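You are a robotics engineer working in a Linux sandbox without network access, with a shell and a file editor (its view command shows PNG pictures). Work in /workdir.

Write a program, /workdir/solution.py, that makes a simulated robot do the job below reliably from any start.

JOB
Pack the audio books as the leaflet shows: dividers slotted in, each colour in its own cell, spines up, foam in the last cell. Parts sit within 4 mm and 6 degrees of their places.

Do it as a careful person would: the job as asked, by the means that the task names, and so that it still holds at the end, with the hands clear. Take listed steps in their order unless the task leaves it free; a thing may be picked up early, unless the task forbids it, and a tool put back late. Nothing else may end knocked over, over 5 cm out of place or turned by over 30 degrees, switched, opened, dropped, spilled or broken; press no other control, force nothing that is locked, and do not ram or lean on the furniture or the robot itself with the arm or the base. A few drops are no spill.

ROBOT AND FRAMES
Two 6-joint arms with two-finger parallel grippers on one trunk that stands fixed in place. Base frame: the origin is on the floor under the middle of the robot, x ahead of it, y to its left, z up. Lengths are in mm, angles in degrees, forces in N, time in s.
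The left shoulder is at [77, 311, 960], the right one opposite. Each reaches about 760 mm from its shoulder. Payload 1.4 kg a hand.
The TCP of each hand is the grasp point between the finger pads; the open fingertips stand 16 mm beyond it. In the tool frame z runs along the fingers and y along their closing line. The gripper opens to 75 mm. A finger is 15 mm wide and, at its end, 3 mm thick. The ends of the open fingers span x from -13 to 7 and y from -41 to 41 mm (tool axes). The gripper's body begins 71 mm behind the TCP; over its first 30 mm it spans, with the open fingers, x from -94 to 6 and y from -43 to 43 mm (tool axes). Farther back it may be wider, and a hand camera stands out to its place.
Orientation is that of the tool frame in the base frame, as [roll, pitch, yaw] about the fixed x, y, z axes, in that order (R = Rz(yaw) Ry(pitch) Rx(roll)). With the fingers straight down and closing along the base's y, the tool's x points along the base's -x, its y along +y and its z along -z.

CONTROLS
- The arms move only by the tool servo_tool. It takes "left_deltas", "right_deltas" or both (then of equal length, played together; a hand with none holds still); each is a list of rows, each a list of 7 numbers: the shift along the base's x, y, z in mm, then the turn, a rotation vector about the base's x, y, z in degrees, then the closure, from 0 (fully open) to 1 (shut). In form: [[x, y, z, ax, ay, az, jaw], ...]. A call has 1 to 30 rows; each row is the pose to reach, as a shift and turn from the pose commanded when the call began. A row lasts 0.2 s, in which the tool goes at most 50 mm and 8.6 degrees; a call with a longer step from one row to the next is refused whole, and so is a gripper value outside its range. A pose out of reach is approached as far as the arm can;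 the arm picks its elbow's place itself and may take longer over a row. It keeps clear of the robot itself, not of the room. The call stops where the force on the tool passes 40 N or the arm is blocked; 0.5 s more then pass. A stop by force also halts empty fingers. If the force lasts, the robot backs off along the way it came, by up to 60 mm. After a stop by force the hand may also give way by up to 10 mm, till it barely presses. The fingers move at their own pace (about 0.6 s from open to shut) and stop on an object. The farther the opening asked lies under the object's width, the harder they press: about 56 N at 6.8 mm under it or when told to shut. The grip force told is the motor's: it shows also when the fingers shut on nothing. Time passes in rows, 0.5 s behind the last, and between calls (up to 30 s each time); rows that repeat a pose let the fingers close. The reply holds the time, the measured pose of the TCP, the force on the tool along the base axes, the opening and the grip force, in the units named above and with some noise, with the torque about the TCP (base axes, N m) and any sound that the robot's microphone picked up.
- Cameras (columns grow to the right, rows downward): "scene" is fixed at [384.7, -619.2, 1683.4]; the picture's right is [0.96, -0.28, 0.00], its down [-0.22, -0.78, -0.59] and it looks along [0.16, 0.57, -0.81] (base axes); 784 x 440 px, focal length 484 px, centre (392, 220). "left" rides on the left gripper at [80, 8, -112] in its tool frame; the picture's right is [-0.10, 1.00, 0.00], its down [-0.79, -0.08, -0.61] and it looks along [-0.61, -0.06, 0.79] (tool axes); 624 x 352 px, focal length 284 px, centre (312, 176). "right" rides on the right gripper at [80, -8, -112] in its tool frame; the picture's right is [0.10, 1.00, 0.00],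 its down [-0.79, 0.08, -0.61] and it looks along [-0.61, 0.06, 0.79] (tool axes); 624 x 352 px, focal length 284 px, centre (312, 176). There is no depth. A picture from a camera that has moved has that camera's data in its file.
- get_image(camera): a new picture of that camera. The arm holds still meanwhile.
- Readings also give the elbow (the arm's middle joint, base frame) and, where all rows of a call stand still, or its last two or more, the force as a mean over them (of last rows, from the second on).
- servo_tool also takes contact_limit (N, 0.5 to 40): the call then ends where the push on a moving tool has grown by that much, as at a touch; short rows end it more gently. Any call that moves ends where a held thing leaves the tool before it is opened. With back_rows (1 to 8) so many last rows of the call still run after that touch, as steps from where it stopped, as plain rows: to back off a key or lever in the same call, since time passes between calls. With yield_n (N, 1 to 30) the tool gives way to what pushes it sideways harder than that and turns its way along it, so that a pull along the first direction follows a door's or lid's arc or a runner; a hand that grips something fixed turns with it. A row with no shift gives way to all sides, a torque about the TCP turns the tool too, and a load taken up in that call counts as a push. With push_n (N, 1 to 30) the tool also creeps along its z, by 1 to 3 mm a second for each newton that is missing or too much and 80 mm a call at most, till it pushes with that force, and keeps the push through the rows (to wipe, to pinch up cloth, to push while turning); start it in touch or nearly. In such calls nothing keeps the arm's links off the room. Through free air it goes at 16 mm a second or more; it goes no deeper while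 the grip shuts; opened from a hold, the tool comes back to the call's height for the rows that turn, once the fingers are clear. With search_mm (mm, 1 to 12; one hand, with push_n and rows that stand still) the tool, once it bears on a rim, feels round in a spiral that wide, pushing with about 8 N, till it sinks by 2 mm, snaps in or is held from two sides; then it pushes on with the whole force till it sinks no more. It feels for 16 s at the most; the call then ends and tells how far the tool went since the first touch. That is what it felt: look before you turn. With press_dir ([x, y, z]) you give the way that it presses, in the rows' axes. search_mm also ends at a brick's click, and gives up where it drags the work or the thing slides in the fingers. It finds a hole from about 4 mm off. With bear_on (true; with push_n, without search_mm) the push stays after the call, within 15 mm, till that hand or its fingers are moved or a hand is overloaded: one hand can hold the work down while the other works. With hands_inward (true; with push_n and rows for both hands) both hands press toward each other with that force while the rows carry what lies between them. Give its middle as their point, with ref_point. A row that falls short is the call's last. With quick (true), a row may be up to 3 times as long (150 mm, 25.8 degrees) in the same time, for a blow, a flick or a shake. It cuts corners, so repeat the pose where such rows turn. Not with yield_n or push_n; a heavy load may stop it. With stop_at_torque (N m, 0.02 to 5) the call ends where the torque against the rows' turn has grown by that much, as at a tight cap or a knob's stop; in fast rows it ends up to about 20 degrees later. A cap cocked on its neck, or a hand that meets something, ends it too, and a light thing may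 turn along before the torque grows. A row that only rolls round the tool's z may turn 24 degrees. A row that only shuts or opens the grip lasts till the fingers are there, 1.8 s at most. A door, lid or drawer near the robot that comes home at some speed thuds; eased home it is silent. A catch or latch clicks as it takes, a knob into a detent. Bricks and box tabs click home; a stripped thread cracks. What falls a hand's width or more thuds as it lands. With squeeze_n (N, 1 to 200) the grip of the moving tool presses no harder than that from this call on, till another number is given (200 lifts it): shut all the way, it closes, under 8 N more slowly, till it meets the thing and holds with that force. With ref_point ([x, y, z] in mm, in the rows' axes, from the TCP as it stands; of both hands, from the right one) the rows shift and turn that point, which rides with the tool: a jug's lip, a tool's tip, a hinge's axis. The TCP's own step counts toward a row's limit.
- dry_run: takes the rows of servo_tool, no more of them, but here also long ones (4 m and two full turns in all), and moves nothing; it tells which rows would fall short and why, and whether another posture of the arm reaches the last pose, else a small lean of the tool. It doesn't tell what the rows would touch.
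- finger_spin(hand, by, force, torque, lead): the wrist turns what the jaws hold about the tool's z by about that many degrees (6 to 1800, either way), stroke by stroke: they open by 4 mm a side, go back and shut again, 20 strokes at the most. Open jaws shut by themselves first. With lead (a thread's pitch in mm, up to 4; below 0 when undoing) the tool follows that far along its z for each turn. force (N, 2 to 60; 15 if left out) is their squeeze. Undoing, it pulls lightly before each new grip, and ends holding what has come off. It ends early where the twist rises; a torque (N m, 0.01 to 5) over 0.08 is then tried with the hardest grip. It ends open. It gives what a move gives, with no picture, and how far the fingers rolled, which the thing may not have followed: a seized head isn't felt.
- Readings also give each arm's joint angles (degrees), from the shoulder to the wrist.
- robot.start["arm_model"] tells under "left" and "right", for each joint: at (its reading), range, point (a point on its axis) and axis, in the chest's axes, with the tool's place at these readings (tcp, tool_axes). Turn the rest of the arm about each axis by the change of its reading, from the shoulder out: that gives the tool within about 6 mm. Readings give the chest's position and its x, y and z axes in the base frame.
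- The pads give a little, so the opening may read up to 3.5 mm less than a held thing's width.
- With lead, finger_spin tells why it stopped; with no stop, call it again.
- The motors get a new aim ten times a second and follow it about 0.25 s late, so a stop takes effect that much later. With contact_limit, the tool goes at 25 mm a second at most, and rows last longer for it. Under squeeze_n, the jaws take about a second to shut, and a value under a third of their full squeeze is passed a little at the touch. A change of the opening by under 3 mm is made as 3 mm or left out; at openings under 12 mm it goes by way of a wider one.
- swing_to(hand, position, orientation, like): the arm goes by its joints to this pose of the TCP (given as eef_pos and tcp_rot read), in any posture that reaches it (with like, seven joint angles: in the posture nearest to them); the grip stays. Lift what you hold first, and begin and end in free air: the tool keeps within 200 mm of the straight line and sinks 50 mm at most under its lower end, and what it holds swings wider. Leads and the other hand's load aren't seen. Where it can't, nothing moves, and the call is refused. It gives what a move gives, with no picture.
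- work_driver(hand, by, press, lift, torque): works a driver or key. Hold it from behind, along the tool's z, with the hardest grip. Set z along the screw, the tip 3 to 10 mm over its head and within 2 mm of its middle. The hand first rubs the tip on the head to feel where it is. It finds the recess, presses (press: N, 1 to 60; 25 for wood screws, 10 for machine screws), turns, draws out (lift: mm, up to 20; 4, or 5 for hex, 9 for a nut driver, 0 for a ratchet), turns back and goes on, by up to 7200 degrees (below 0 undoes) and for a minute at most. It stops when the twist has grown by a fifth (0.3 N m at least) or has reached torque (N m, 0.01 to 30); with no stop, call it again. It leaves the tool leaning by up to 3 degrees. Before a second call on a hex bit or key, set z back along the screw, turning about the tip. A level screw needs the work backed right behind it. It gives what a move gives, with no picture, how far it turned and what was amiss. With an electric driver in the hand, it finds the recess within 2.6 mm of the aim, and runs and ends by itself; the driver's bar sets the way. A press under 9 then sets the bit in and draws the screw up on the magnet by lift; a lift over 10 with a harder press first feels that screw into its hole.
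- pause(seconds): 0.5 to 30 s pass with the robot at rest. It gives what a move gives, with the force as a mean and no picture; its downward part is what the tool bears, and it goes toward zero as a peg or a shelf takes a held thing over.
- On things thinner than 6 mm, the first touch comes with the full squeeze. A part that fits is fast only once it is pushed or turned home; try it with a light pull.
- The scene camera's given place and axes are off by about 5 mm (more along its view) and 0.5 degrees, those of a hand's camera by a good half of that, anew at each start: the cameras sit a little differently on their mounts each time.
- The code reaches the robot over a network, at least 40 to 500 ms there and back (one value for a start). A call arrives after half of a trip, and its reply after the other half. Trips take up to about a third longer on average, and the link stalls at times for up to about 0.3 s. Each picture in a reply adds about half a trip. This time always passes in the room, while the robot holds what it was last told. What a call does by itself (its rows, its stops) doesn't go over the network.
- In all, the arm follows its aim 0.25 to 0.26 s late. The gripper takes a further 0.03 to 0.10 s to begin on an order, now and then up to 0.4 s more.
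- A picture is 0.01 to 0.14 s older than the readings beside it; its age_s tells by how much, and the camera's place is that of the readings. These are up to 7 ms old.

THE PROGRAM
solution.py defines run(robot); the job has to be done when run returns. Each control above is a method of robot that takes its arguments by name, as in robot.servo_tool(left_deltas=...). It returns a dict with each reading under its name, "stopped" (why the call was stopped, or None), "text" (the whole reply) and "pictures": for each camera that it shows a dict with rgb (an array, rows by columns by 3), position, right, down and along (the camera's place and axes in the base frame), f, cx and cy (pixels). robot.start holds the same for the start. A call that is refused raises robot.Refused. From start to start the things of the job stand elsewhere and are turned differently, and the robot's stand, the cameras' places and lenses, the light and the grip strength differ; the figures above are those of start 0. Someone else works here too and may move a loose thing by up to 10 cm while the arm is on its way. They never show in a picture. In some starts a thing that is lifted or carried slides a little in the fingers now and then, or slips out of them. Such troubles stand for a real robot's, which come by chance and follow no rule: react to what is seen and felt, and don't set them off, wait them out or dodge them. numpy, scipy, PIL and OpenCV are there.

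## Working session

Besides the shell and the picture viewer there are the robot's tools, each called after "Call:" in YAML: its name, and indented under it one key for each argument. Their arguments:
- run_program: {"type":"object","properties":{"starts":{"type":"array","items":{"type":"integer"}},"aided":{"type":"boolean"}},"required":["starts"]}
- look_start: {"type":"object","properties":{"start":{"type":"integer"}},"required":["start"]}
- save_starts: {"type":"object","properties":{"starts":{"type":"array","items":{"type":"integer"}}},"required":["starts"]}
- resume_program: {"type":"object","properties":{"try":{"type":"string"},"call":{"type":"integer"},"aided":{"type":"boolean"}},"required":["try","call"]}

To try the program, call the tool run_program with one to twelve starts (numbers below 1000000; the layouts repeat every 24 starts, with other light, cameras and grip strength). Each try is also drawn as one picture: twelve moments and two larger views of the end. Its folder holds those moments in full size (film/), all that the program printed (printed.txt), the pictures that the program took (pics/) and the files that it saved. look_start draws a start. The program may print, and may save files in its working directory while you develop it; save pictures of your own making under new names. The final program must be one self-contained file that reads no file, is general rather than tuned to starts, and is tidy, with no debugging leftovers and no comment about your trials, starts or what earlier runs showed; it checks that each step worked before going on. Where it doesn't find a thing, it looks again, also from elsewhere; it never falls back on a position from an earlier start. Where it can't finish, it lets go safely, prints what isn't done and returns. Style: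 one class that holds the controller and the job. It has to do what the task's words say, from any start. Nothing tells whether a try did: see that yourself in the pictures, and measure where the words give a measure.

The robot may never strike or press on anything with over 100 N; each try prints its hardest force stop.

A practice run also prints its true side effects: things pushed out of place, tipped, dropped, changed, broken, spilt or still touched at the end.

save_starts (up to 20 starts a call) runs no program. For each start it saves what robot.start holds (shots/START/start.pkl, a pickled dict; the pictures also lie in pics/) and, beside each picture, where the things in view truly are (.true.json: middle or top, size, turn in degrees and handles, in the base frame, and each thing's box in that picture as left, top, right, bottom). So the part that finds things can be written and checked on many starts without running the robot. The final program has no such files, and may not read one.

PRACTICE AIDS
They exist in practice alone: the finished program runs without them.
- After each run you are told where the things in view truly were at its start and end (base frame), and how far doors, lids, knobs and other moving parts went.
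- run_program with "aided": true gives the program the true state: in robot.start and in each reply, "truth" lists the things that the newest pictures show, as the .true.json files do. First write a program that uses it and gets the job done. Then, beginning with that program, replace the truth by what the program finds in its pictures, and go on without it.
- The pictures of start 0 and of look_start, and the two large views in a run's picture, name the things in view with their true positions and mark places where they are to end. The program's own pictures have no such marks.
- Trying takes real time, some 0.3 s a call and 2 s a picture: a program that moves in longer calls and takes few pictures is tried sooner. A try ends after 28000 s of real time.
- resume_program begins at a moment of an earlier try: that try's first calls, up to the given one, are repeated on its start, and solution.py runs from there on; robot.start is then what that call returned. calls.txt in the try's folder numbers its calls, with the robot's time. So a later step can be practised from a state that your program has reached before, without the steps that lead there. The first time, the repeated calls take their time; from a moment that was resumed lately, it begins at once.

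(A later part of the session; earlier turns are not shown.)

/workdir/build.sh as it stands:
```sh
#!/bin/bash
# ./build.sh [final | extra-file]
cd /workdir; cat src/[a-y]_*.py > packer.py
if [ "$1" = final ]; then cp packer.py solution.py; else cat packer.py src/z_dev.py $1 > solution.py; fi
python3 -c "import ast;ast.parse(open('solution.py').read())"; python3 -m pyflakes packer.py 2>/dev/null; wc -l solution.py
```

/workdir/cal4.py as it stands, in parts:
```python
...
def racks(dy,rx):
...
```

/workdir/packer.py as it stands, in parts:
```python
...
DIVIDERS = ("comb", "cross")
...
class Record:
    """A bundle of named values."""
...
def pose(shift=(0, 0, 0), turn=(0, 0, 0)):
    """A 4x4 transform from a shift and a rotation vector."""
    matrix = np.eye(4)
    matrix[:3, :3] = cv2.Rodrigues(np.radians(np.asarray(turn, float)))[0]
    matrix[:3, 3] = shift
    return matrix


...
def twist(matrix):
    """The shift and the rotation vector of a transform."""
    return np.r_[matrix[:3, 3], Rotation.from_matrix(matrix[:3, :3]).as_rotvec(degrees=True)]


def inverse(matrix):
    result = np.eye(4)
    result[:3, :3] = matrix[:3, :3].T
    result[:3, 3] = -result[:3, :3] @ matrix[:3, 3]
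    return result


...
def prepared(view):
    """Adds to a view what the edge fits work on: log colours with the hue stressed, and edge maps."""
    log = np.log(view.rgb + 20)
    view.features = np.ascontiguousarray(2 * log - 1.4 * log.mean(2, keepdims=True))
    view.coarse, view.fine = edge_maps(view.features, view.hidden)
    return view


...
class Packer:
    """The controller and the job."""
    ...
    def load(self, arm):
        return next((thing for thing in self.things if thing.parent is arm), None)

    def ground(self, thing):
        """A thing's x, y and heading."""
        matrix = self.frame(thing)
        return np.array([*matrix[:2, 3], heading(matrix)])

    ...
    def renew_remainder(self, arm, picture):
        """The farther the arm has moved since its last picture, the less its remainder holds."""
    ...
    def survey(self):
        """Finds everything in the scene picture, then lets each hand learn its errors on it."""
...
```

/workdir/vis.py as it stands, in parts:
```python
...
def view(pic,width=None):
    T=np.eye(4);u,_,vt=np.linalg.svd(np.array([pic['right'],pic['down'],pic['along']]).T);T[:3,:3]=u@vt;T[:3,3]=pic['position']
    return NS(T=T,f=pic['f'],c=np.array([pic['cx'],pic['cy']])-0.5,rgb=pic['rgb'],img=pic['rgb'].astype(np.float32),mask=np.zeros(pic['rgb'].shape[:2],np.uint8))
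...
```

```bash
cd /workdir && cat src/g_put.py src/h_job.py src/z_dev.py; cat replay.py; cat s3.sh
```

```text
    # ------------------------------------------------------------ putting parts in

    def goal(self, part, arm=None):
        """A part's place in the box. The comb's x axis points away from the hand that packs it."""
        turn = -90 * (arm or self.arms[0]).side if part.kind == "comb" else 0
        return pose((*part.spot, FLOOR), (0, 0, turn))

    def way_in(self, part, arm):
        """The poses in the box that a part goes through.

        It comes slanting, so that its near lower corner enters first. Then that corner is
        drawn against the near side and the part is levelled, which brings the far corner in.
        """
        half, rim, tall = SIZES[part.kind][0] / 2, RIM - FLOOR, SIZES["cassette"][2]
        upper, lower = part.lanes

        def at(inward, aside, height, slant):
            return self.goal(part, arm) @ pose((inward - half, aside, height), (0, -slant, 0)) @ pose((half, 0, 0))

        if part.kind in DIVIDERS:
            slant = np.degrees(9 / half)
            return Record(over=at(1, 0, rim + 30, slant), aim=at(1, 0, rim + 4, slant), across=0.5,
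                          corner=[at(1, 0, rim - 9, slant)],
                          level=[at(-1.5, 0, rim - 9, slant), at(-1.5, 0, rim - 13, 0)])
        return Record(over=at(5, upper, tall + 34, 8), aim=at(5, upper, tall + 5, 8), across=1.0,
                      corner=[at(5, upper, tall - 5, 8), at(5, lower, rim + 6, 8), at(5, lower, rim - 12, 8)],
                      level=[at(-4, lower, rim - 12, 8), at(-4, lower, rim - 22, 0)])

    def hand_for(self, part, place):
        """The hand's pose that brings the part it holds to this place in the box."""
        return self.frame(self.box) @ place @ self.relative(part.parent, part)

    def depths(self, part):
        """How far the near and the far end of a part's lower edge are below the box's rim."""
        half = SIZES[part.kind][0] / 2
        return RIM - apply(self.relative(part, self.box), [(-half, 0, 0), (half, 0, 0)])[:, 2]

    def views_of_box(self, arm):
        """Measures the box from the side and with the working hand's camera, and returns both views."""
        self.loosen(self.box, STANDING * 0.5)
        side, own = self.snap(self.other(arm).camera), self.snap(arm.camera)
        self.check(side, self.box)
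        self.fit(own, self.family(self.box))
        return side, own

    def watch(self, part, slide=2.0):
        """Measures the box and the part in the hand. The view that shows more of the part is used first."""
        side, own = self.views_of_box(part.parent)
        for view in (side, own) if part.kind == "cross" else (own, side):
            self.measure_load(part, view, slide)
            slide = 0

    def measure_load(self, part, view, slide=1.0):
        """Fits a held part, which may have slid between the fingers by about this much."""
        hand = self.relative(part.parent, part)
        across = np.abs(hand[:3, 1])
        play = np.r_[1.02 - across, 0.03 + 0.8 * across]
        self.loosen(part, slide * play, hand[:3, 3])
        match = self.fit(view, [part])
        if match < MATCH:
            match = self.fit_loosely(view, [part], [(part, 8 * play, hand[:3, 3])])
        if match < MATCH + 0.04 and view.camera.parent is not part.parent:
            match = self.fit_loosely(view, [part], [(part, 18 * play, hand[:3, 3])], least=0.5)
        return match

    def put_in(self, part):
        arm, divider = part.parent, part.kind in DIVIDERS
        way = self.way_in(part, arm)

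        def follow(places, pace=4.0):
            self.glide(arm, [self.hand_for(part, place) for place in places], pace)

        def corner():
            return apply(self.relative(part, arm), (-SIZES[part.kind][0] / 2, 0, 0))

        self.stand_by(self.other(arm), part)
        # A cross divider passes the cassettes askew, as it would be out of reach if it fell between their rows.
        passing = part.kind == "cross" and abs(self.relative(arm, self.box)[1, 3]) > 200
        self.travel(arm, self.hand_for(part, way.over), askew=-25 * arm.side * passing)
        self.stand_by(self.other(arm), part)
        self.watch(part)
        if not self.well_held(part):
            raise Trouble(f"the {part.name} has slid between the fingers")
        self.settle(arm, self.hand_for(part, way.aim), way.across, 1.5, corner())
        follow(way.corner)
        if self.depths(part)[0] < 4.5:
            self.wiggle(arm, corner(), 3, 0, 7)
        self.watch(part, slide=1.0)
        if self.depths(part)[0] < 4:
            self.loosen(part, (5, 0, 0, 0, 0, 0))
            raise Trouble(f"the {part.name} caught on the rim")
        follow(way.level, pace=3)
        self.watch(part, slide=1.0)
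        if divider and self.depths(part).min() < 6:
            self.wiggle(arm, corner(), 1, 1.2, 6)
            self.watch(part, slide=1.0)
        if self.depths(part).min() < (5 if divider else 10):
            raise Trouble(f"the far end of the {part.name} doesn't go in")
        self.lower(part)

    def lower(self, part):
        """Lowers a part as far as the fingers have room, and works it free where it catches."""
        arm, place = part.parent, self.goal(part, part.parent) @ pose((0, 0, 1))
        tips = apply(place @ self.relative(arm, part), hand_hulls(0)[0])[:, 2].min()
        if part.kind not in DIVIDERS:
            hemmed = any(other.kind not in DIVIDERS and self.sits(other)
                         and np.all(np.abs(other.spot - part.spot) < 35) for other in self.parts)
            level = FLOOR + SIZES["cassette"][2] if hemmed else RIM
            place = moved(place, (0, 0, max(level + 7 - tips, 0)))
        for _ in range(3):
            if self.glide(arm, [self.hand_for(part, place)]) < 4:
                break
            self.wiggle(arm, np.zeros(3), 2.5, 0.5, 6)
        self.watch(part, slide=1.0)
        if RIM - place[2, 3] - self.depths(part).min() > 14:
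            raise Trouble(f"the {part.name} doesn't go down")

    def let_go(self, part):
        arm = part.parent
        self.reset(part, self.box, self.goal(part, arm), np.zeros(6))
        self.set_jaws(arm, max(SIZES[part.kind][1] + 8, 16))
        self.rise(arm, 60)
        self.inspect(part, arm)

    def inspect(self, part, arm):
        """Measures how a part sits in the box. One whose end rests on the rim is lost."""
        goal, half = self.goal(part, arm), SIZES[part.kind][0] / 2
        self.reset(part, self.box, goal, (1, 1, 2.5, 1.5, 1.5, 0.4))
        side, own = self.views_of_box(arm)
        seated = [self.fit(view, [part], least=np.inf) for view in (side, own)]
        kept, tilted = (self.mean.copy(), self.covariance.copy()), []
        for end in (-1, 1):
            turn = (0, end * np.degrees(np.arcsin((RIM - FLOOR) / 2 / half)), 0)
            self.reset(part, self.box, goal @ pose((end * half, 0, 0), turn) @ pose((-end * half, 0, 0)),
                       (4, 1, 3, 1.5, 3, 0.4))
            tilted.append(self.fit(side, [part], least=np.inf))
        part.place, (self.mean, self.covariance), part.match = goal, kept, np.fmax(*seated)
        if not part.match > 0.3 or np.fmax(*tilted) > max(seated[0], 0.35) + 0.12:
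            self.lose(part)

    def sits(self, part):
        """Whether a part is in its place, whichever of its ends points where. A cassette may be on either side."""
        if part.lost or part.spot is None or part.parent in self.arms:
            return False
        place, middle = self.relative(part, self.box), (0, 0, SIZES[part.kind][2] / 2)
        miss = np.abs(apply(place, middle) - middle - (*part.cell, FLOOR)) - (0, 9.4 * (part.kind == "cassette"), 0)
        turn = (inverse(self.goal(part)) @ place)[:3, :3]
        return min(abs(turn[0, 0]), turn[2, 2]) > np.cos(np.radians(7)) and np.all(np.abs(miss) < (4, 3.8, 5.5))

    def press(self, part, arm):
        """Pushes on the top of a part with the shut fingers."""
        for along, tilt in SPOTS[part.kind]:
            top = hand_pose((along / 2, 0, SIZES[part.kind][2] + finger_drop(tilt)), 0, tilt)
            hand = self.frame(self.box) @ self.goal(part, arm) @ top
            if self.reaches(arm, moved(hand, (0, 0, 45))):
                break
        self.travel(arm, moved(hand, (0, 0, 45)), 4)
        self.settle(arm, moved(hand, (0, 0, 28)), 1.5, 3)
        self.glide(arm, [moved(hand, (0, 0, -8))], pace=3)
        self.rise(arm, 60)
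        self.inspect(part, arm)

    # ------------------------------------------------------------ the job

    def stages(self):
        """Gives each part its place in the box, and returns the leaflet's steps as lists of parts."""
        comb = [part for part in self.parts if part.kind == "comb"]
        crosses = sorted((part for part in self.parts if part.kind == "cross"), key=lambda part: -self.ground(part)[1])
        for part, y in zip(comb + crosses, (0, PITCH, 0, -PITCH)):
            part.cell = part.spot = np.array([0, y])
        contents = []
        for row, x in ((BACK_ROW, 58), (FRONT_ROW, -58)):
            for colour, y in zip(row, PITCH * np.array([1.5, 0.5, -0.5, -1.5])):
                for part in self.parts:
                    if part.colour == colour:
                        part.cell = part.spot = -self.label_side * np.array([x, y])
                        contents.append(part)
        return comb, crosses, contents[:-1], contents[-1:]

    def mates(self, part):
        """The other cassette of the same colour, if it is in its place."""
        return [other for other in self.parts if other is not part and other.colour == part.colour
                and other.kind == "cassette" and self.sits(other)]

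    def choose_spot(self, part):
        """The cassettes of a pair are set against the two sides of their cell.

        The lanes tell how far beside its spot a part passes the tops of its neighbours, and the rim.
        """
        side, lanes = self.label_side * (part.kind == "cassette"), np.array([-5, -5])
        for mate in self.mates(part):
            side, lanes = np.sign(part.cell[1] - self.relative(mate, self.box)[1, 3]), np.array([0, -3.3])
        part.spot, part.lanes = part.cell + (0, 10.3 * side), side * lanes

    def pack(self, part):
        """Takes a part from wherever it is to its place, and checks that it sits there."""
        self.empty_hands(keep=part)
        self.bring_box(leeway=(30, 35, 10))
        self.choose_spot(part)
        if part.lost:
            self.search(part)
        if self.sits(part):
            return
        self.fetch(part)
        arm = part.parent
        self.put_in(part)
        self.let_go(part)
        if not (part.lost or self.sits(part)):
            self.press(part, arm)
        if not self.sits(part):
            self.lose(part)
            raise Trouble(f"the {part.name} doesn't sit in its place")

    def pack_stage(self, parts):
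        """Packs these parts. One that fails waits for the others; what is in its cell is then looked at again."""
        for _ in range(4):
            for part in sorted(parts, key=lambda part: not part.lost):
                try:
                    if not self.sits(part):
                        self.persist(self.pack, part, tries=10 if part.kind in DIVIDERS else 4)
                except Trouble as trouble:
                    print("Left for later:", trouble)
                    if part.parent in self.arms:
                        for mate in self.mates(part):
                            self.lose(mate)
                    self.persist(self.clear_hands)
        if not all(map(self.sits, parts)):
            raise Trouble("a step of the leaflet can't be finished")

    def check_contents(self):
        """Looks at the packed box from two sides. What isn't seen in its place is lost."""
        self.find_holders()
        parts = [part for part in self.parts if part.kind not in DIVIDERS]
        matches = np.zeros(len(parts))
        for arm in self.arms:
            self.park(self.other(arm))
            view = self.look_at(arm, self.ground(self.box), distance=270)
            self.check(view, self.box)
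            for number, part in enumerate(parts):
                self.loosen(part, (0.5, 0.5, 2, 1, 1, 0.2))
                matches[number] = np.fmax(matches[number], self.fit(view, [part]))
        for part, match in zip(parts, matches):
            if match < 0.3 or not self.sits(part):
                self.lose(part)

    def empty_hands(self, keep=None):
        for arm in self.arms:
            if self.load(arm) not in (None, keep):
                self.find_holders()
                self.set_down(self.load(arm))

    def clear_hands(self):
        self.back_off()
        self.empty_hands()

    def run(self):
        try:
            self.persist(self.survey)
            self.persist(self.read_label, tries=6)
            stages = self.stages()
            for parts in stages:
                self.pack_stage(parts)
            self.persist(self.check_contents)
            for parts in stages:
                self.pack_stage(parts)
        except Trouble as trouble:
            print("Stopping:", trouble)
        try:
            self.persist(self.clear_hands)
            for arm in self.arms:
                self.persist(self.park, arm)
        except Trouble as trouble:
            print("The hands aren't clear:", trouble)
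        missing = [part.name for part in self.parts if not self.sits(part)]
        if missing or not self.parts:
            print("Not packed:", ", ".join(missing) or "everything")
        else:
            print("The box is packed.")


def run(robot):
    Packer(robot).run()


# ---- dev hooks
import pickle,sys,types,time,os,traceback,gzip
np.set_printoptions(precision=1,suppress=True,linewidth=200)
_m=types.ModuleType('packer_rec');sys.modules['packer_rec']=_m;_m.Record=Record;Record.__module__='packer_rec'
_n=[0,0,0];_snap=Packer.snap;_fit=Packer.fit;_refine=Packer.refine;_last=[]
def _snap2(self,camera):
    v=_snap(self,camera);_n[0]+=1;v.id=_n[0];return v
def _refine2(self,*a):
    r=_refine(self,*a);_last.append(r);return r
def _save(view):
    if not hasattr(view,'saved'):
        view.saved=1;cv2.imwrite(f'view{view.id:03d}.png',np.dstack([view.rgb[...,::-1].astype(np.uint8),255-view.hidden.astype(np.uint8)]))
    return Record(**{k_:v for k_,v in view.__dict__.items() if k_ in('camera','focal','centre','id','eye')})
def _st(self): return {k_:v for k_,v in self.__dict__.items() if k_!='robot'}
def _fit2(self,view,things,*a,**k):
    _n[1]+=1
    with gzip.open(f'fit{_n[1]:03d}.pkl','wb',1) as f: pickle.dump((_st(self),_save(view),things,a,k),f)
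    _last.clear();m=_fit(self,view,things,*a,**k);r=max(_last,key=lambda r:r.score) if _last else None
    print(f'      fit {_n[1]} view {view.id} {view.camera.name} {things[0].kind}x{len(things)} m={m:.2f}',f'z={np.linalg.norm(r.guess):.1f}' if hasattr(r,'guess') else '')
    return m
Packer.snap=_snap2;Packer.fit=_fit2;Packer.refine=_refine2
def _after(name,text):
    old=getattr(Packer,name)
    def new(self,*a,**k):
        r=old(self,*a,**k);t=text(self,r,*a,**k)
        if t: print(t)
        return r
    setattr(Packer,name,new)
def _held(s,arm):
    p=s.load(arm)
    if p is None or p is s.box: return ''
    h=SIZES[p.kind][0]/2;return ' '.join(map(str,apply(s.relative(p,s.box),[(-h,0,0),(h,0,0)])))
_after('watch',lambda s,r,p,**k:f'   seen {_held(s,p.parent)} in hand {twist(s.relative(p.parent,p))} #{s.robot.n}')
for _w in('settle','wiggle','glide','shift'): _after(_w,lambda s,r,arm,*a,_w=_w,**k:_held(s,arm) and f'   {_w} {_held(s,arm)} #{s.robot.n}')
_after('inspect',lambda s,r,p,arm:f'INSPECT {p.name} m={p.match:.2f} {twist(inverse(s.goal(p,arm))@s.relative(p,s.box))} {s.sits(p)} #{s.robot.n}')
def _opt(r): return f'{r.arm.name} at={r.hand[:3,3]} tilt={np.degrees(np.arcsin(r.hand[0,2])):.0f} lean={r.lean} roll={r.roll} open={r.opening:.0f} serves={r.serves} cost={r.cost:.0f}'
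_after('choose_grip',lambda s,r,p:f'GRIP {p.name} '+(f'{_opt(r)} #{s.robot.n}' if r else 'none'))
_after('hand_over',lambda s,r,p:f'HANDOVER {p.name} {_opt(p.grip)} #{s.robot.n}')
_after('regrip',lambda s,r,p:f'REGRIP {p.name} {_opt(p.grip)} #{s.robot.n}')
_after('set_down',lambda s,r,p:f'SETDOWN {p.name} {twist(s.frame(p))} #{s.robot.n}')
_after('check_contents',lambda s,r:'FINAL '+' | '.join(f'{p.colour[:3]} {p.match:.2f} {int(p.lost)} {twist(inverse(s.goal(p))@s.relative(p,s.box))[:3]}' for p in s.parts))
_after('drag',lambda s,r,p:f'DRAG {r} {p.name} to {twist(s.frame(p))[:3]} #{s.robot.n}')
_after('close',lambda s,r,arm,*a:f'   closed {r}')
_after('wall_grip',lambda s,r,poses:'WALL none' if r is None else f'WALL {r[0].name} {twist(r[1])} {r[2]}/{len(poses)} from {s.ground(s.box)} #{s.robot.n}')
_after('read_label',lambda s,r:f'LABEL {s.label_side} box {s.ground(s.box)} #{s.robot.n}')
_after('survey',lambda s,r:f'SURVEY box {s.ground(s.box)} foam {s.ground(s.foam)} {s.foam.match:.2f} '+' '.join(p.colour[:3] for p in s.parts))
_after('best_place',lambda s,r,v,t,*a,**k:f'   place {t.kind} {r[0][:2,3]} {heading(r[0]):.0f} {r[1]:.2f}')
_after('locate',lambda s,r,p,*a:f'FOUND {r>SIZES[p.kind][0]} {r:.0f} {p.name} {twist(s.frame(p))} m={p.match:.2f}')
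_drive=Packer.drive
def _drive2(s,arm,aims,pace=40.,rest=1):
    r=_drive(s,arm,aims,pace,rest)
    if sys._getframe(1).f_code.co_name=='settle': print('      try',twist(inverse(aims[-1])@arm.reading),arm.trim)
    return r
Packer.drive=_drive2
def _dump(s,r,part,centre):
    _n[2]+=1
    with gzip.open(f'search{_n[2]:02d}.pkl','wb',1) as f: pickle.dump((_st(s),[_save(v) for v in r],part,centre,s.robot.truth),f)
    return f'SEARCH {_n[2]} {part.name} {centre}'
_after('search_views',_dump)
class _Tap:
    def __init__(s,r): s.r=r;s.start=r.start;s.Refused=r.Refused;s.n=0;s.truth=None
    def __getattr__(s,name):
        def call(**k):
            rep=getattr(s.r,name)(**k);s.n+=1;s.truth=rep.get('truth',s.truth)
            if name=='get_image' and 'truth' in rep: open('truth.txt','a').write(repr((s.n,k['camera'],rep['truth']))+'\n')
            if name=='servo_tool':
                odd=[l for l in rep['text'].split('\n') if not l.startswith(('clock','left_','right_','chest','stops so far')) and 'allow a turn' not in l]
                if odd or rep['stopped']: print('   !! call',s.n,rep['clock'],' | '.join(odd)[:170],[rep[a+'_eef_pos'] for a in('left','right') if a+'_deltas' in k])
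            return rep
        return call
def _main(P): P.run()
#EXTRA
def run(robot):
    with open('log.txt','w',buffering=1) as f:
        old=sys.stdout;sys.stdout=f
        try: _main(Packer(_Tap(robot)))
        except Exception: traceback.print_exc(file=f)
        finally: sys.stdout=old
"""Replays a run's recorded pictures through the current program; motions are taken as ideal."""
import sys,os,glob,json,pickle,re,numpy as np,cv2,shutil
run=sys.argv[1].rstrip('/');limit=int(sys.argv[2]);start=int(run.split('start')[1])
out='/tmp/replay_'+os.path.basename(run)+(sys.argv[3] if len(sys.argv)>3 else '');shutil.rmtree(out,ignore_errors=True);os.makedirs(out)
g={};exec(compile(open('packer.py').read()+open('src/z_dev.py').read(),'packer','exec'),g)
P=g['Packer']
files=sorted((int(os.path.basename(f).split('_')[0]),os.path.abspath(f)) for f in glob.glob(run+'/pics/*.png'))
def pic(f):
    j=json.load(open(f[:-3]+'json'));j['rgb']=cv2.imread(f)[...,::-1];return j
st=pickle.load(open(f'shots/{start}/start.pkl','rb')) if os.path.exists(f'shots/{start}/start.pkl') else None
if st is None:
    st=pickle.load(open(f'shots/{start%24}/start.pkl','rb'))
    real={c:pic(f) for n,f in files if n==0 for c in [f.split('_')[-1][:-4]]}
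    st['pictures']['scene']=real['scene']
queue=[(n,f) for n,f in files if n>0]
class End(BaseException): pass
def put(s,arm,reading):
    arm.reading=arm.command=reading;arm.angles=s.solve(arm,reading,arm.angles)[0]
class R:
    start=st;n=0;truth=None
    class Refused(Exception): pass
    def get_image(r,camera):
        if not queue or queue[0][0]>limit: raise End
        n,f=queue.pop(0);r.n=n
        if not f.endswith(camera+'.png'): print('OUT OF STEP',camera,f);raise End
        for m,ff in [(n,f)]+[q for q in queue[:1] if q[0]==n+1]:
            for arm in S.arms:
                if ff.endswith(arm.name+'.png'): put(S,arm,g['camera_pose'](pic(ff))@g['inverse'](arm.camera.place))
        return {'pictures':{camera:pic(f)}}
def drive(s,arm,aims,*a,**k): put(s,arm,aims[-1]);arm.width=arm.opening or arm.width;return True
P.drive=P.send=drive;P.can_run=lambda *a:True
def set_jaws(s,arm,opening,**k):
    arm.opening=opening;arm.width=opening
    if opening==0:
        f=sys._getframe(3).f_locals;arm.width=f['width']-0.8 if 'width' in f else 10.5
P.set_jaws=set_jaws
def overview(s):
    whole=s.snap(s.scene)
    while queue[0][1].endswith('scene.png'):
        view=s.snap(s.scene)
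    return whole
os.chdir(out);sys.stdout=open('log.txt','w',buffering=1)
S=P(R())
try: S.run()
except End: pass
#!/bin/bash
for d in runs/$1_start*; do echo "${d#runs/}: $(grep -E '^(Trying|Left for|Stopping|Not packed|The box|The hands|Traceback|HANDOVER|DRAG|REGRIP|SETDOWN)' $d/log.txt | sed -E 's/^Trying again: the //; s/ out of the fingers//; s/(SETDOWN|HANDOVER|REGRIP|DRAG \w+) (\w+).*/\1 \2/; s/ cassette//; s/The box is packed./OK/' | uniq -c | sed -E 's/^ +1 //; s/^ +//' | tr '\n' ';' | cut -c1-${2:-600})"; done
```

```bash
cd /workdir && ./build.sh >/dev/null; for r in 047_start499 042_start437 040_start420; do echo "== $r"; grep -vE "^      try" runs/$r/log.txt | head -48 | cut -c1-130 | grep -vE "cross[x]1 " ; done; ls shots | tr '\n' ' '
```

```text
== 047_start499
   place rack [444. 370.] 0 0.44
   place rack [ 444. -222.] 4 0.29
   place box [594.  40.] -10 0.86
   place foam [545. 225.] -50 0.74
      fit 1 view 1 scene rackx22 m=0.68 z=2.2
      fit 2 view 6 left rackx22 m=0.49 z=7.1
      fit 7 view 7 left rackx22 m=0.47 z=5.7
      fit 12 view 8 left rackx22 m=0.45 z=5.2
      fit 17 view 9 left rackx22 m=0.47 z=3.4
      fit 22 view 10 right rackx22 m=0.51 z=6.4
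      fit 27 view 11 right rackx22 m=0.55 z=7.5
      fit 32 view 12 right rackx22 m=0.31 z=6.3
      fit 33 view 12 right rackx22 m=0.51 z=5.3
      fit 34 view 12 right rackx22 m=0.52 z=2.6
      fit 39 view 13 right rackx22 m=0.51 z=3.2
SURVEY box [574.7  51.   -7.5] foam [537.  233.3 -52.3] 0.11 pur pur whi gre yel blu red com cro ora red gre blu ora whi yel cro c
== 042_start437
   place rack [488. 382.] 0 0.46
   place rack [ 492. -206.] 4 0.18
   place box [630.  64.] -18 0.92
   place foam [440. 230.] -10 0.64
      fit 1 view 1 scene rackx22 m=0.66 z=2.8
      fit 2 view 6 left rackx22 m=0.57 z=7.0
      fit 7 view 7 left rackx22 m=0.56 z=4.4
      fit 12 view 8 left rackx22 m=0.56 z=8.6
      fit 17 view 9 left rackx22 m=0.61 z=3.6
      fit 22 view 10 right rackx22 m=0.59 z=9.2
      fit 27 view 11 right rackx22 m=0.64 z=8.3
      fit 32 view 12 right rackx22 m=0.66 z=7.1
      fit 37 view 13 right rackx22 m=0.66 z=3.8
SURVEY box [628.8  73.6 -17.9] foam [440.7 238.   -6.8] 0.80 pur pur whi gre yel blu red com cro ora red gre blu ora whi yel cro c
WALL left [-25.   85.3  49.9   0.  142.    0. ] 7/7 from [628.8  73.6 -17.9] #28
      fit 42 view 14 left boxx1 m=0.12 z=2.0
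== 040_start420
   place rack [400. 374.] 0 0.46
   place rack [ 408. -218.] 4 0.24
   place box [588.  70.] -2 0.88
   place foam [635. 290.] -40 0.84
      fit 1 view 1 scene rackx22 m=0.70 z=2.6
      fit 2 view 6 left rackx22 m=0.60 z=7.5
      fit 7 view 7 left rackx22 m=0.60 z=3.8
      fit 12 view 8 left rackx22 m=0.59 z=8.5
      fit 17 view 9 left rackx22 m=0.64 z=3.8
      fit 22 view 10 right rackx22 m=0.46 z=6.9
      fit 27 view 11 right rackx22 m=0.51 z=7.3
      fit 32 view 12 right rackx22 m=0.37 z=6.4
      fit 33 view 12 right rackx22 m=0.55 z=3.6
      fit 34 view 12 right rackx22 m=0.55 z=2.2
      fit 39 view 13 right rackx22 m=0.56 z=7.0
SURVEY box [588.3  71.4  -3.7] foam [636.9 288.4 -37.7] 0.62 pur pur whi gre yel blu red com cro ora red gre blu ora whi yel cro c
0 1 10 11 12 13 14 15 16 17 18 19 2 20 21 22 23 3 4 494 496 499 5 6 7 8 9 
```

```bash
cd /workdir && cat rep.py; ls runs | sed 's/_start.*//' | sort | uniq -c | tail -14; ls runs/047_start499 | grep -v -E "fit|view" ; cat t34.py | head -30
```

```text
from offl import *
import types,gzip,os
g={};exec(compile(open('packer.py').read(),'packer','exec'),g);globals().update(g)
m=types.ModuleType('packer_rec');sys.modules['packer_rec']=m;m.Record=Record
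def state(run,n):
    d=run if os.path.isdir(str(run)) else sorted(glob.glob(f'runs/*_start{run}'))[-1]
    st,v,things,a,k=pickle.load(gzip.open(f'{d}/fit{n:03d}.pkl'));P=Packer.__new__(Packer);P.__dict__.update(st)
    im=cv2.imread(f'{d}/view{v.id:03d}.png',-1);v.rgb=im[...,2::-1].astype(np.float32);v.hidden=im[...,3]<255;prepared(v)
    return P,v,things,a,k
def mont(ims,cols=2,w=780,out='v/m.png'):
    ims=[cv2.resize(i,(w,int(w*0.563)),interpolation=cv2.INTER_AREA) for i in ims]
    while len(ims)%cols: ims.append(ims[0]*0)
    cv2.imwrite(out,np.vstack([np.hstack(ims[i:i+cols]) for i in range(0,len(ims),cols)]))
if __name__=='__main__':
    ims=[]
    for n in sys.argv[2:]:
        P,v,things,a,k=state(sys.argv[1],int(n));print(n,round(P.fit(v,things,0.0),2));ims.append(draw(g,P,v,things))
    mont(ims,min(2,len(ims)))
     12 034
     10 035
      1 036
      1 037
     12 038
      6 039
     12 040
      1 041
     12 042
     12 043
     12 044
     12 045
     12 046
      3 047
calls.txt
film
film.png
log.txt
pics
printed.txt
search01.pkl
solution.py
truth.txt
import numpy as np,sys,glob,ast
def inbox(T):
    b=[t for t in T if t['name']=='cassette box']
    if not b: return None
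    b=b[0];a=np.radians((b['yaw']+180)%180-90);out=[]
    for t in T:
        z=complex(*(np.array(t['centre'][:2])-b['centre'][:2]))*np.exp(-1j*a)
        if t is not b and abs(z.real)<120 and abs(z.imag)<90 and t['centre'][2]<786: out.append((t['name'],z))
    return out
def load(d): return [ast.literal_eval(l) for l in open(d+'/truth.txt')]
if __name__=='__main__':
  for d in sys.argv[1:]:
    last=None
    for n,cam,T in load(d):
        o=inbox(T)
        if o is None: continue
        for nm,z in o:
            key=(nm[:5],int(np.sign(z.real)) if nm[0] in'bf' else 0,int(np.floor(z.imag/20.5)) if nm[0] in 'bf' else int(round(z.imag/41)))
            last=last or {}
            h=last.setdefault(key,[])
            if not h or abs(h[-1][1]-z)>1.3: h.append((n,z))
    print(d)
    for k,h in last.items(): print('  ',k,' '.join(f'#{n}:{z.real:.1f},{z.imag:.1f}' for n,z in h))
```

```bash
cd /workdir && python3 rep.py runs/047_start499 1 22 32 39; cat offl.py | head -30
```

```text
1 0.68
22 0.51
32 0.31
39 0.51
import sys,pickle,cv2,numpy as np,glob,time
np.set_printoptions(precision=2,suppress=True,linewidth=200)
def load(parts):
    g={};exec(compile(''.join(open(p).read() for p in parts),'packer','exec'),g);return g
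class Fake:
    def __init__(s,d): s.start=d['start'];s.d=d
    def get_image(s,camera): return s.next
def feed(P,i):
    c,r,rr=P.robot.d['log'][i]
    r=dict(r,pictures={k:dict(v,rgb=cv2.imdecode(v['rgb'],1)) for k,v in r['pictures'].items()});P.robot.next=r
    for a in P.arms: P.take_reading(a,rr)
    return P.snap({'scene':P.scene,'left':P.arms[0].camera,'right':P.arms[1].camera}[c])
def draw(g,P,view,things=None,sc=2):
    im=cv2.resize(view.rgb.astype(np.uint8)[...,::-1],None,fx=sc,fy=sc,interpolation=cv2.INTER_CUBIC)
    cs,_=cv2.findContours(cv2.resize(view.hidden.astype(np.uint8),None,fx=sc,fy=sc),cv2.RETR_LIST,cv2.CHAIN_APPROX_SIMPLE);cv2.drawContours(im,cs,-1,(255,255,0),1)
    things=things or P.things;e=P.visible_edges(view,things,P.mean)
    if len(e.point):
        px,n,_,_=P.edge_geometry(view,things,e,P.mean);gap,cl=g['nearest_edges'](view.features,px,n,1.2);ok=cl*np.exp(-.5*(gap/.6)**2)>.4
        for p,o in zip(px,ok): cv2.circle(im,tuple(((p+0.5)*sc*4-2).round().astype(int)),3,(0,255,0) if o else(255,0,255),-1,cv2.LINE_AA,2)
    return im
```

View /workdir/v/m.png

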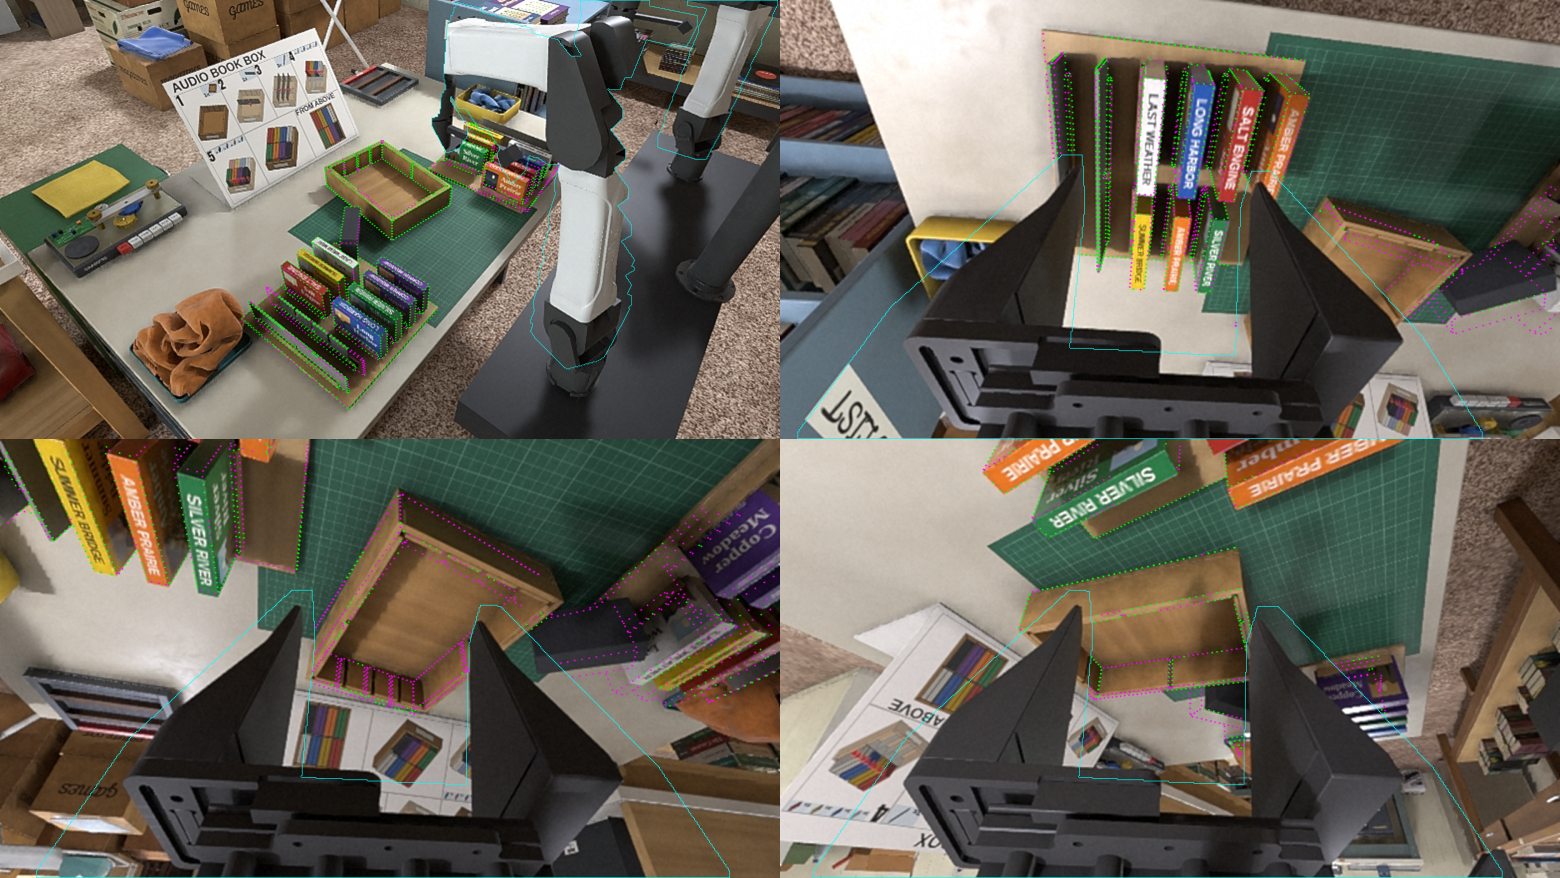

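```bash
cd /workdir && cat > t50.py <<'E'
import glob,re,numpy as np,sys
own=[];bad={}
for f in sorted(glob.glob('runs/04[0-7]_start*/log.txt')+glob.glob('runs/03[89]_start*/log.txt')):
    last=None;part=''
    for l in open(f):
        if l.startswith('GRIP'): part=l.split()[1]
        m=re.match(r'\s+fit (\d+) view (\d+) (\w+) boxx(\d+) m=(\S+)',l)
        if m:
            n,v,c,k,x=int(m[1]),int(m[2]),m[3],int(m[4]),float(m[5])
            if last and last[1]==v-1 and last[0]==n-1 and last[2]!=c and part:
                own.append((x,part in('comb','cross')))
                if not x>=.42: bad.setdefault(f[5:-8],[]).append(f'{part[:3]}{n}:{x}')
            last=n,v,c
own=np.array(own)
for d in(1,0):
    o=own[own[:,1]==d,0];print('divider' if d else 'other',len(o),np.isnan(o).sum(),np.nanpercentile(o,[0.5,2,10,50,90]))
for k,v in bad.items(): print(k,len(v),' '.join(v[:10]))
E
python3 t50.py; ls shots/499 shots/499/pics; python3 -c "
import json,glob
for t in json.load(open(glob.glob('shots/499/pics/*scene*.true.json')[0]))[:16]: print(t)" | cut -c1-170
```

```text
divider 1744 0 [0.27 0.33 0.49 0.63 0.75]
other 6004 0 [0.22 0.34 0.43 0.56 0.67]
038_start337 1 foa490:0.28
038_start343 1 yel232:0.41
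038_start346 2 blu262:0.34 whi331:0.4
038_start357 1 whi295:0.36
038_start361 13 yel192:0.41 yel200:0.41 blu254:0.4 pur432:0.35 pur436:0.36 pur440:0.35 pur456:0.41 pur460:0.37 pur464:0.37 foa486:0.41
038_start367 7 red154:0.41 red158:0.41 yel208:0.4 yel212:0.38 yel216:0.34 yel220:0.39 blu266:0.41
038_start370 1 red152:0.39
038_start380 9 red158:0.41 red162:0.41 red177:0.38 yel208:0.38 blu251:0.41 blu255:0.4 blu282:0.41 whi305:0.4 pur446:0.41
039_start397 123 cro103:0.36 cro108:0.28 cro113:0.3 cro118:0.32 cro123:0.28 cro128:0.28 cro133:0.29 cro138:0.27 cro143:0.32 cro148:0.3
039_start403 15 foa201:0.34 foa206:0.35 foa236:0.41 foa269:0.39 foa292:0.39 foa297:0.4 foa302:0.35 foa335:0.41 foa367:0.39 foa372:0.4
040_start420 13 red159:0.4 red163:0.36 red182:0.3 red186:0.4 yel201:0.38 yel205:0.37 yel209:0.32 yel220:0.41 yel224:0.39 yel229:0.37
040_start422 3 ora489:0.41 ora494:0.34 ora499:0.36
040_start424 4 red182:0.4 red186:0.39 blu274:0.41 ora398:0.39
040_start425 2 whi302:0.39 pur448:0.4
040_start426 16 red156:0.39 red160:0.39 yel205:0.41 yel230:0.4 yel240:0.4 blu255:0.38 blu259:0.36 whi311:0.37 whi328:0.39 whi333:0.36
040_start428 7 cro143:0.26 red178:0.41 yel227:0.38 yel231:0.4 yel236:0.41 whi337:0.41 whi342:0.39
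040_start429 1 com57:0.4
040_start431 11 com51:0.41 com59:0.4 red144:0.39 red148:0.41 red152:0.27 red167:0.39 red171:0.38 red175:0.39 gre341:0.39 gre345:0.39
042_start433 1 pur460:0.4
042_start434 19 red187:0.39 red192:0.33 red197:0.34 yel242:0.32 yel252:0.41 yel257:0.39 blu297:0.41 whi354:0.39 whi359:0.37 gre399:0.41
042_start435 14 com52:0.38 com57:0.38 com62:0.37 com67:0.4 com72:0.38 com77:0.38 com82:0.38 red190:0.41 whi333:0.4 whi341:0.37
042_start436 1 red164:0.41
042_start437 4 red153:0.41 red161:0.41 yel203:0.41 yel207:0.41
042_start438 1 blu272:0.41
042_start442 1 yel235:0.39
043_start444 9 cro117:0.41 cro129:0.38 yel210:0.37 yel214:0.33 yel218:0.33 yel222:0.35 gre354:0.4 gre358:0.39 gre362:0.41
043_start446 1 ora414:0.33
043_start447 8 red161:0.39 red183:0.39 red188:0.4 gre367:0.41 gre372:0.4 gre388:0.38 gre392:0.36 gre396:0.4
043_start448 26 cro150:0.39 red196:0.36 red200:0.36 red210:0.4 yel249:0.36 yel258:0.33 yel262:0.38 blu288:0.41 blu304:0.37 blu309:0.36
043_start449 13 blu254:0.39 blu259:0.36 blu264:0.36 blu284:0.39 blu288:0.41 whi304:0.39 whi338:0.41 gre380:0.41 gre389:0.41 ora412:0.38
043_start451 1 ora403:0.41
043_start452 16 red147:0.39 red155:0.41 red159:0.4 red174:0.37 red178:0.37 red182:0.4 yel205:0.41 yel216:0.4 yel220:0.34 yel228:0.41
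043_start454 10 red152:0.4 red156:0.41 red160:0.28 yel206:0.4 yel210:0.41 blu252:0.41 blu260:0.37 gre360:0.4 foa503:0.37 foa508:0.41
044_start458 1 red200:0.41
044_start459 1 red159:0.41
044_start462 10 red146:0.41 red151:0.4 red156:0.38 red168:0.31 red172:0.4 red176:0.36 red180:0.36 yel206:0.41 gre357:0.41 gre362:0.37
044_start464 1 yel199:0.38
044_start465 12 red175:0.4 whi307:0.4 gre357:0.37 gre365:0.41 ora380:0.4 ora388:0.4 pur436:0.39 pur456:0.41 pur460:0.39 foa476:0.37
044_start475 2 pur489:0.37 pur493:0.41
045_start481 1 ora391:0.41
045_start482 23 red155:0.37 red159:0.33 red163:0.33 red167:0.35 red171:0.38 yel219:0.35 yel223:0.33 yel227:0.34 yel231:0.39 blu266:0.4
045_start484 4 cro122:0.4 cro134:0.37 cro138:0.41 pur445:0.4
045_start485 9 red139:0.4 red143:0.34 red147:0.4 red151:0.32 yel191:0.37 yel195:0.4 yel199:0.39 yel203:0.41 whi292:0.38
045_start489 1 ora418:0.41
045_start490 7 red164:0.39 red168:0.33 yel214:0.41 yel218:0.41 blu260:0.4 whi306:0.36 gre352:0.32
045_start491 13 cro129:0.39 blu266:0.41 whi318:0.39 gre356:0.4 gre360:0.39 gre364:0.41 ora379:0.34 ora383:0.32 ora387:0.33 ora391:0.39
047_start494 3 ora375:0.37 ora379:0.38 ora410:0.4
047_start496 12 red139:0.36 red143:0.38 red147:0.35 red151:0.32 red155:0.41 yel197:0.36 gre324:0.41 gre332:0.41 gre336:0.37 pur429:0.41
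047_start499 21 cro159:0.3 cro164:0.31 cro168:0.35 cro172:0.35 cro176:0.31 cro180:0.32 cro184:0.33 cro188:0.32 cro192:0.32 cro196:0.34
shots/499:
pics
start.pkl

shots/499/pics:
000_left.json
000_left.png
000_left.true.json
000_right.json
000_right.png
000_right.true.json
000_scene.json
000_scene.png
000_scene.true.jsonTraceback (most recent call last):
  File "<string>", line 3, in <module>
    for t in json.load(open(glob.glob('shots/499/pics/*scene*.true.json')[0]))[:16]: print(t)
             ~~~~~~~~~~~~~~~~~~~~~~~~~~~~~~~~~~~~~~~~~~~~~~~~~~~~~~~~~~~~~~~~~^^^^^
KeyError: slice(None, 16, None)
```

```bash
cd /workdir && python3 -c "
import json,glob
for s in (19,499):
  j=json.load(open(f'shots/{s}/pics/000_scene.true.json'));print(list(j))
  for t in j['things']:
    if 'book' not in t['name'] or 'rack' in t['name']: print({k:t[k] for k in t if k in('name','centre','top','yaw','size')})" | cut -c1-170; ls runs/046_start494/pics | head -30 | tr '\n' ' '
```

```text
['time_s', 'things']
{'name': 'cassette box', 'centre': [598.0, 53.0, 768.0], 'size': [181.0, 250.0, 57.0], 'yaw': 79.0}
{'name': 'comb divider', 'centre': [445.0, 442.0, 770.0], 'size': [167.0, 3.0, 48.0], 'yaw': 0.0}
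{'name': 'cross divider', 'centre': [445.0, 482.0, 770.0], 'size': [235.0, 3.0, 48.0], 'yaw': 0.0}
{'name': 'cross divider', 'centre': [445.0, -282.0, 770.0], 'size': [235.0, 3.0, 48.0], 'yaw': 0.0}
{'name': 'cross divider', 'centre': [445.0, -322.0, 770.0], 'size': [235.0, 3.0, 48.0], 'yaw': 0.0}
{'name': 'boxed cassette', 'centre': [379.0, -155.0, 781.0], 'size': [17.0, 109.0, 70.0], 'yaw': -90.0}
{'name': 'boxed cassette', 'centre': [511.0, 395.0, 781.0], 'size': [17.0, 109.0, 70.0], 'yaw': -90.0}
{'name': 'boxed cassette', 'centre': [511.0, -235.0, 781.0], 'size': [17.0, 109.0, 70.0], 'yaw': -90.0}
{'name': 'boxed cassette', 'centre': [511.0, 355.0, 781.0], 'size': [17.0, 109.0, 70.0], 'yaw': -90.0}
{'name': 'boxed cassette', 'centre': [379.0, -195.0, 781.0], 'size': [17.0, 109.0, 70.0], 'yaw': -90.0}
{'name': 'boxed cassette', 'centre': [379.0, 395.0, 781.0], 'size': [17.0, 109.0, 70.0], 'yaw': -90.0}
{'name': 'boxed cassette', 'centre': [379.0, -235.0, 781.0], 'size': [17.0, 109.0, 70.0], 'yaw': -90.0}
{'name': 'boxed cassette', 'centre': [511.0, 315.0, 781.0], 'size': [17.0, 109.0, 70.0], 'yaw': -90.0}
{'name': 'boxed cassette', 'centre': [379.0, 355.0, 781.0], 'size': [17.0, 109.0, 70.0], 'yaw': -90.0}
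{'name': 'boxed cassette', 'centre': [511.0, -155.0, 781.0], 'size': [17.0, 109.0, 70.0], 'yaw': -90.0}
{'name': 'boxed cassette', 'centre': [379.0, -115.0, 781.0], 'size': [17.0, 109.0, 70.0], 'yaw': -90.0}
['time_s', 'things']
{'name': 'cassette box', 'centre': [598.0, 53.0, 768.0], 'size': [181.0, 250.0, 57.0], 'yaw': 79.0}
{'name': 'comb divider', 'centre': [445.0, 442.0, 770.0], 'size': [167.0, 3.0, 48.0], 'yaw': 0.0}
{'name': 'cross divider', 'centre': [445.0, 482.0, 770.0], 'size': [235.0, 3.0, 48.0], 'yaw': 0.0}
{'name': 'cross divider', 'centre': [445.0, -282.0, 770.0], 'size': [235.0, 3.0, 48.0], 'yaw': 0.0}
{'name': 'cross divider', 'centre': [445.0, -322.0, 770.0], 'size': [235.0, 3.0, 48.0], 'yaw': 0.0}
{'name': 'boxed cassette', 'centre': [379.0, -155.0, 781.0], 'size': [17.0, 109.0, 70.0], 'yaw': -90.0}
{'name': 'boxed cassette', 'centre': [511.0, 395.0, 781.0], 'size': [17.0, 109.0, 70.0], 'yaw': -90.0}
{'name': 'boxed cassette', 'centre': [511.0, -235.0, 781.0], 'size': [17.0, 109.0, 70.0], 'yaw': -90.0}
{'name': 'boxed cassette', 'centre': [511.0, 355.0, 781.0], 'size': [17.0, 109.0, 70.0], 'yaw': -90.0}
{'name': 'boxed cassette', 'centre': [379.0, -195.0, 781.0], 'size': [17.0, 109.0, 70.0], 'yaw': -90.0}
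{'name': 'boxed cassette', 'centre': [379.0, 395.0, 781.0], 'size': [17.0, 109.0, 70.0], 'yaw': -90.0}
{'name': 'boxed cassette', 'centre': [379.0, -235.0, 781.0], 'size': [17.0, 109.0, 70.0], 'yaw': -90.0}
{'name': 'boxed cassette', 'centre': [511.0, 315.0, 781.0], 'size': [17.0, 109.0, 70.0], 'yaw': -90.0}
{'name': 'boxed cassette', 'centre': [379.0, 355.0, 781.0], 'size': [17.0, 109.0, 70.0], 'yaw': -90.0}
{'name': 'boxed cassette', 'centre': [511.0, -155.0, 781.0], 'size': [17.0, 109.0, 70.0], 'yaw': -90.0}
{'name': 'boxed cassette', 'centre': [379.0, -115.0, 781.0], 'size': [17.0, 109.0, 70.0], 'yaw': -90.0}
000_left.json 000_left.png 000_right.json 000_right.png 000_scene.json 000_scene.png 001_scene.json 001_scene.png 003_scene.json 003_scene.png 005_scene.json 005_scene.png 007_scene.json 007_scene.png 009_scene.json 009_scene.png 012_left.json 012_left.png 014_left.json 014_left.png 017_left.json 017_left.png 020_left.json 020_left.png 024_right.json 024_right.png 027_right.json 027_right.png 029_right.json 029_right.png 
```

```bash
cd /workdir && cat > t51.py <<'E'
"""Re-runs the survey on recorded dev views and compares the holders' poses with the truth."""
import os,sys
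os.environ['OMP_NUM_THREADS']=os.environ['OPENBLAS_NUM_THREADS']='1'
from offl import *
import types,gzip,re,json
cv2.setNumThreads(1)
g={};exec(compile(open(os.environ.get('PK','packer.py')).read(),'packer','exec'),g);globals().update(g)
m=types.ModuleType('packer_rec');sys.modules['packer_rec']=m;m.Record=Record
def ld(d,n): return pickle.load(gzip.open(f'{d}/fit{n:03d}.pkl'))
def truth(start):
    T=json.load(open(f'shots/{start%24}/pics/000_scene.true.json'))['things']
    b=[t for t in T if t['name']=='cassette box'][0]
    out=[]
    for s in(1,-1):
        D=[t['centre'] for t in T if 'divider' in t['name'] and t['centre'][1]*s>0]
        out.append((D[0][0],np.mean([x[1] for x in D])-s*87,0) if len(D)==2 else None)
    return out+[(*b['centre'][:2],(b['yaw']+180)%180-90)]
def one(d,verbose=False):
    first={}
    for l in open(d+'/log.txt'):
        if l.startswith(('SURVEY','Trying')): break
        x=re.match(r'\s+fit (\d+) view (\d+) (\w+)',l)
        if x: first.setdefault(int(x[2]),(int(x[1]),x[3]))
    seq=list(first.items())
    if [c for _,(n,c) in seq]!=['scene']+['left']*4+['right']*4: return print(d,'skipped')
    P=Packer.__new__(Packer);P.__dict__.update(ld(d,1)[0]);P.random=np.random.default_rng(0)
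    for a in P.arms: a.seen_at=a.angles
    def nxt(cam):
        i,(n,c)=seq.pop(0);st,v,*_=ld(d,n);im=cv2.imread(f'{d}/view{i:03d}.png',-1)
        for a,b in zip(P.arms,st['arms']): a.reading,a.angles,a.width=b.reading,b.angles,b.width
        if cam.parent is not None:
            M=cam.parent.reading@cam.place
            P.renew_remainder(cam.parent,dict(position=M[:3,3],right=M[:3,0],down=M[:3,1],along=M[:3,2]))
        return prepared(Record(camera=cam,focal=v.focal,centre=v.centre,rgb=im[...,2::-1].astype(np.float32),hidden=im[...,3]<255))
    P.overview=lambda:nxt(P.scene);P.park=lambda a:0;P.look_from=lambda a,h:nxt(a.camera)
    T=truth(int(d.split('start')[1]));log=[]
    def errs():
        G=[P.ground(h) for h in(*P.racks,P.box)]
        if None in T: return np.zeros(6)*np.nan
        M=lambda q:pose((q[0],q[1],0),(0,0,q[2]));o=[]
        for k in(0,1):
            e=twist(inverse(inverse(M(T[2]))@M(T[k]))@inverse(M(G[2]))@M(G[k]))[[0,1,5]];o+=[*e]
        return np.array(o)
    fit=Packer.fit
    def fit2(view,things,*a,**k):
        r=fit(P,view,things,*a,**k)
        if things[0].kind not in DIVIDERS: log.append(f'{view.camera.name[0]}:{things[0].name[:5]}x{len(things)}={r:.2f}')
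        if verbose and things[0].kind not in DIVIDERS: print(log[-1],errs(),P.ground(P.racks[1]))
        return r
    P.fit=fit2
    try: P.survey();end=''.join(p.colour[0] for p in P.parts)+f' foam {P.foam.match:.2f} {P.ground(P.foam).round()}'
    except Trouble as t: end=str(t)
    print(d[5:],np.array2string(errs(),precision=1,floatmode='fixed'),end,flush=True)
if __name__=='__main__':
    for d in sys.argv[1:]: one(d,len(sys.argv)==2)
E
cp packer.py packer_v8.py; time python3 t51.py runs/047_start499
```

```text
s:left x22=0.68 [ 2.74  2.09 -0.38  2.65 -4.3   4.16] [ 443.71 -228.09    4.13]
l:left x22=0.49 [ 2.26  3.04 -0.46  1.8  -5.81  3.97] [ 443.92 -228.47    4.13]
l:left x22=0.47 [ 1.86  3.13 -0.4   1.86 -5.83  3.99] [ 445.2  -229.38    4.08]
l:left x22=0.45 [ 1.77  3.25 -0.42  1.6  -5.63  3.79] [ 445.71 -229.85    3.93]
l:left x22=0.47 [ 1.86  3.19 -0.44  1.57 -5.64  3.71] [ 446.16 -229.63    3.92]
r:left x22=0.51 [ 1.88  3.19 -0.44  1.93 -6.11  3.85] [ 444.02 -228.29    3.93]
r:left x22=0.55 [ 1.84  3.21 -0.44  2.1  -6.29  3.88] [ 443.66 -226.87    3.81]
r:left x22=0.31 [ 1.84  3.21 -0.44  2.1  -6.29  3.88] [ 443.66 -226.87    3.81]
r:left x22=0.51 [39.11  8.17 -4.3  -1.12  0.08 -0.03] [ 442.99 -226.57    3.72]
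r:left x22=0.52 [39.11  8.17 -4.3  -1.12  0.08 -0.03] [ 442.99 -226.57    3.72]
r:left x22=0.51 [39.09  8.31 -4.3  -1.17  0.24 -0.05] [ 437.08 -225.63    3.44]
047_start499 [39.1  8.3 -4.3 -1.2  0.2 -0.1] ppwgybrccorgbowyccf foam 0.11 [537. 233. -52.]
real	0m10.900s
user	0m10.651s
sys	0m0.216s
```

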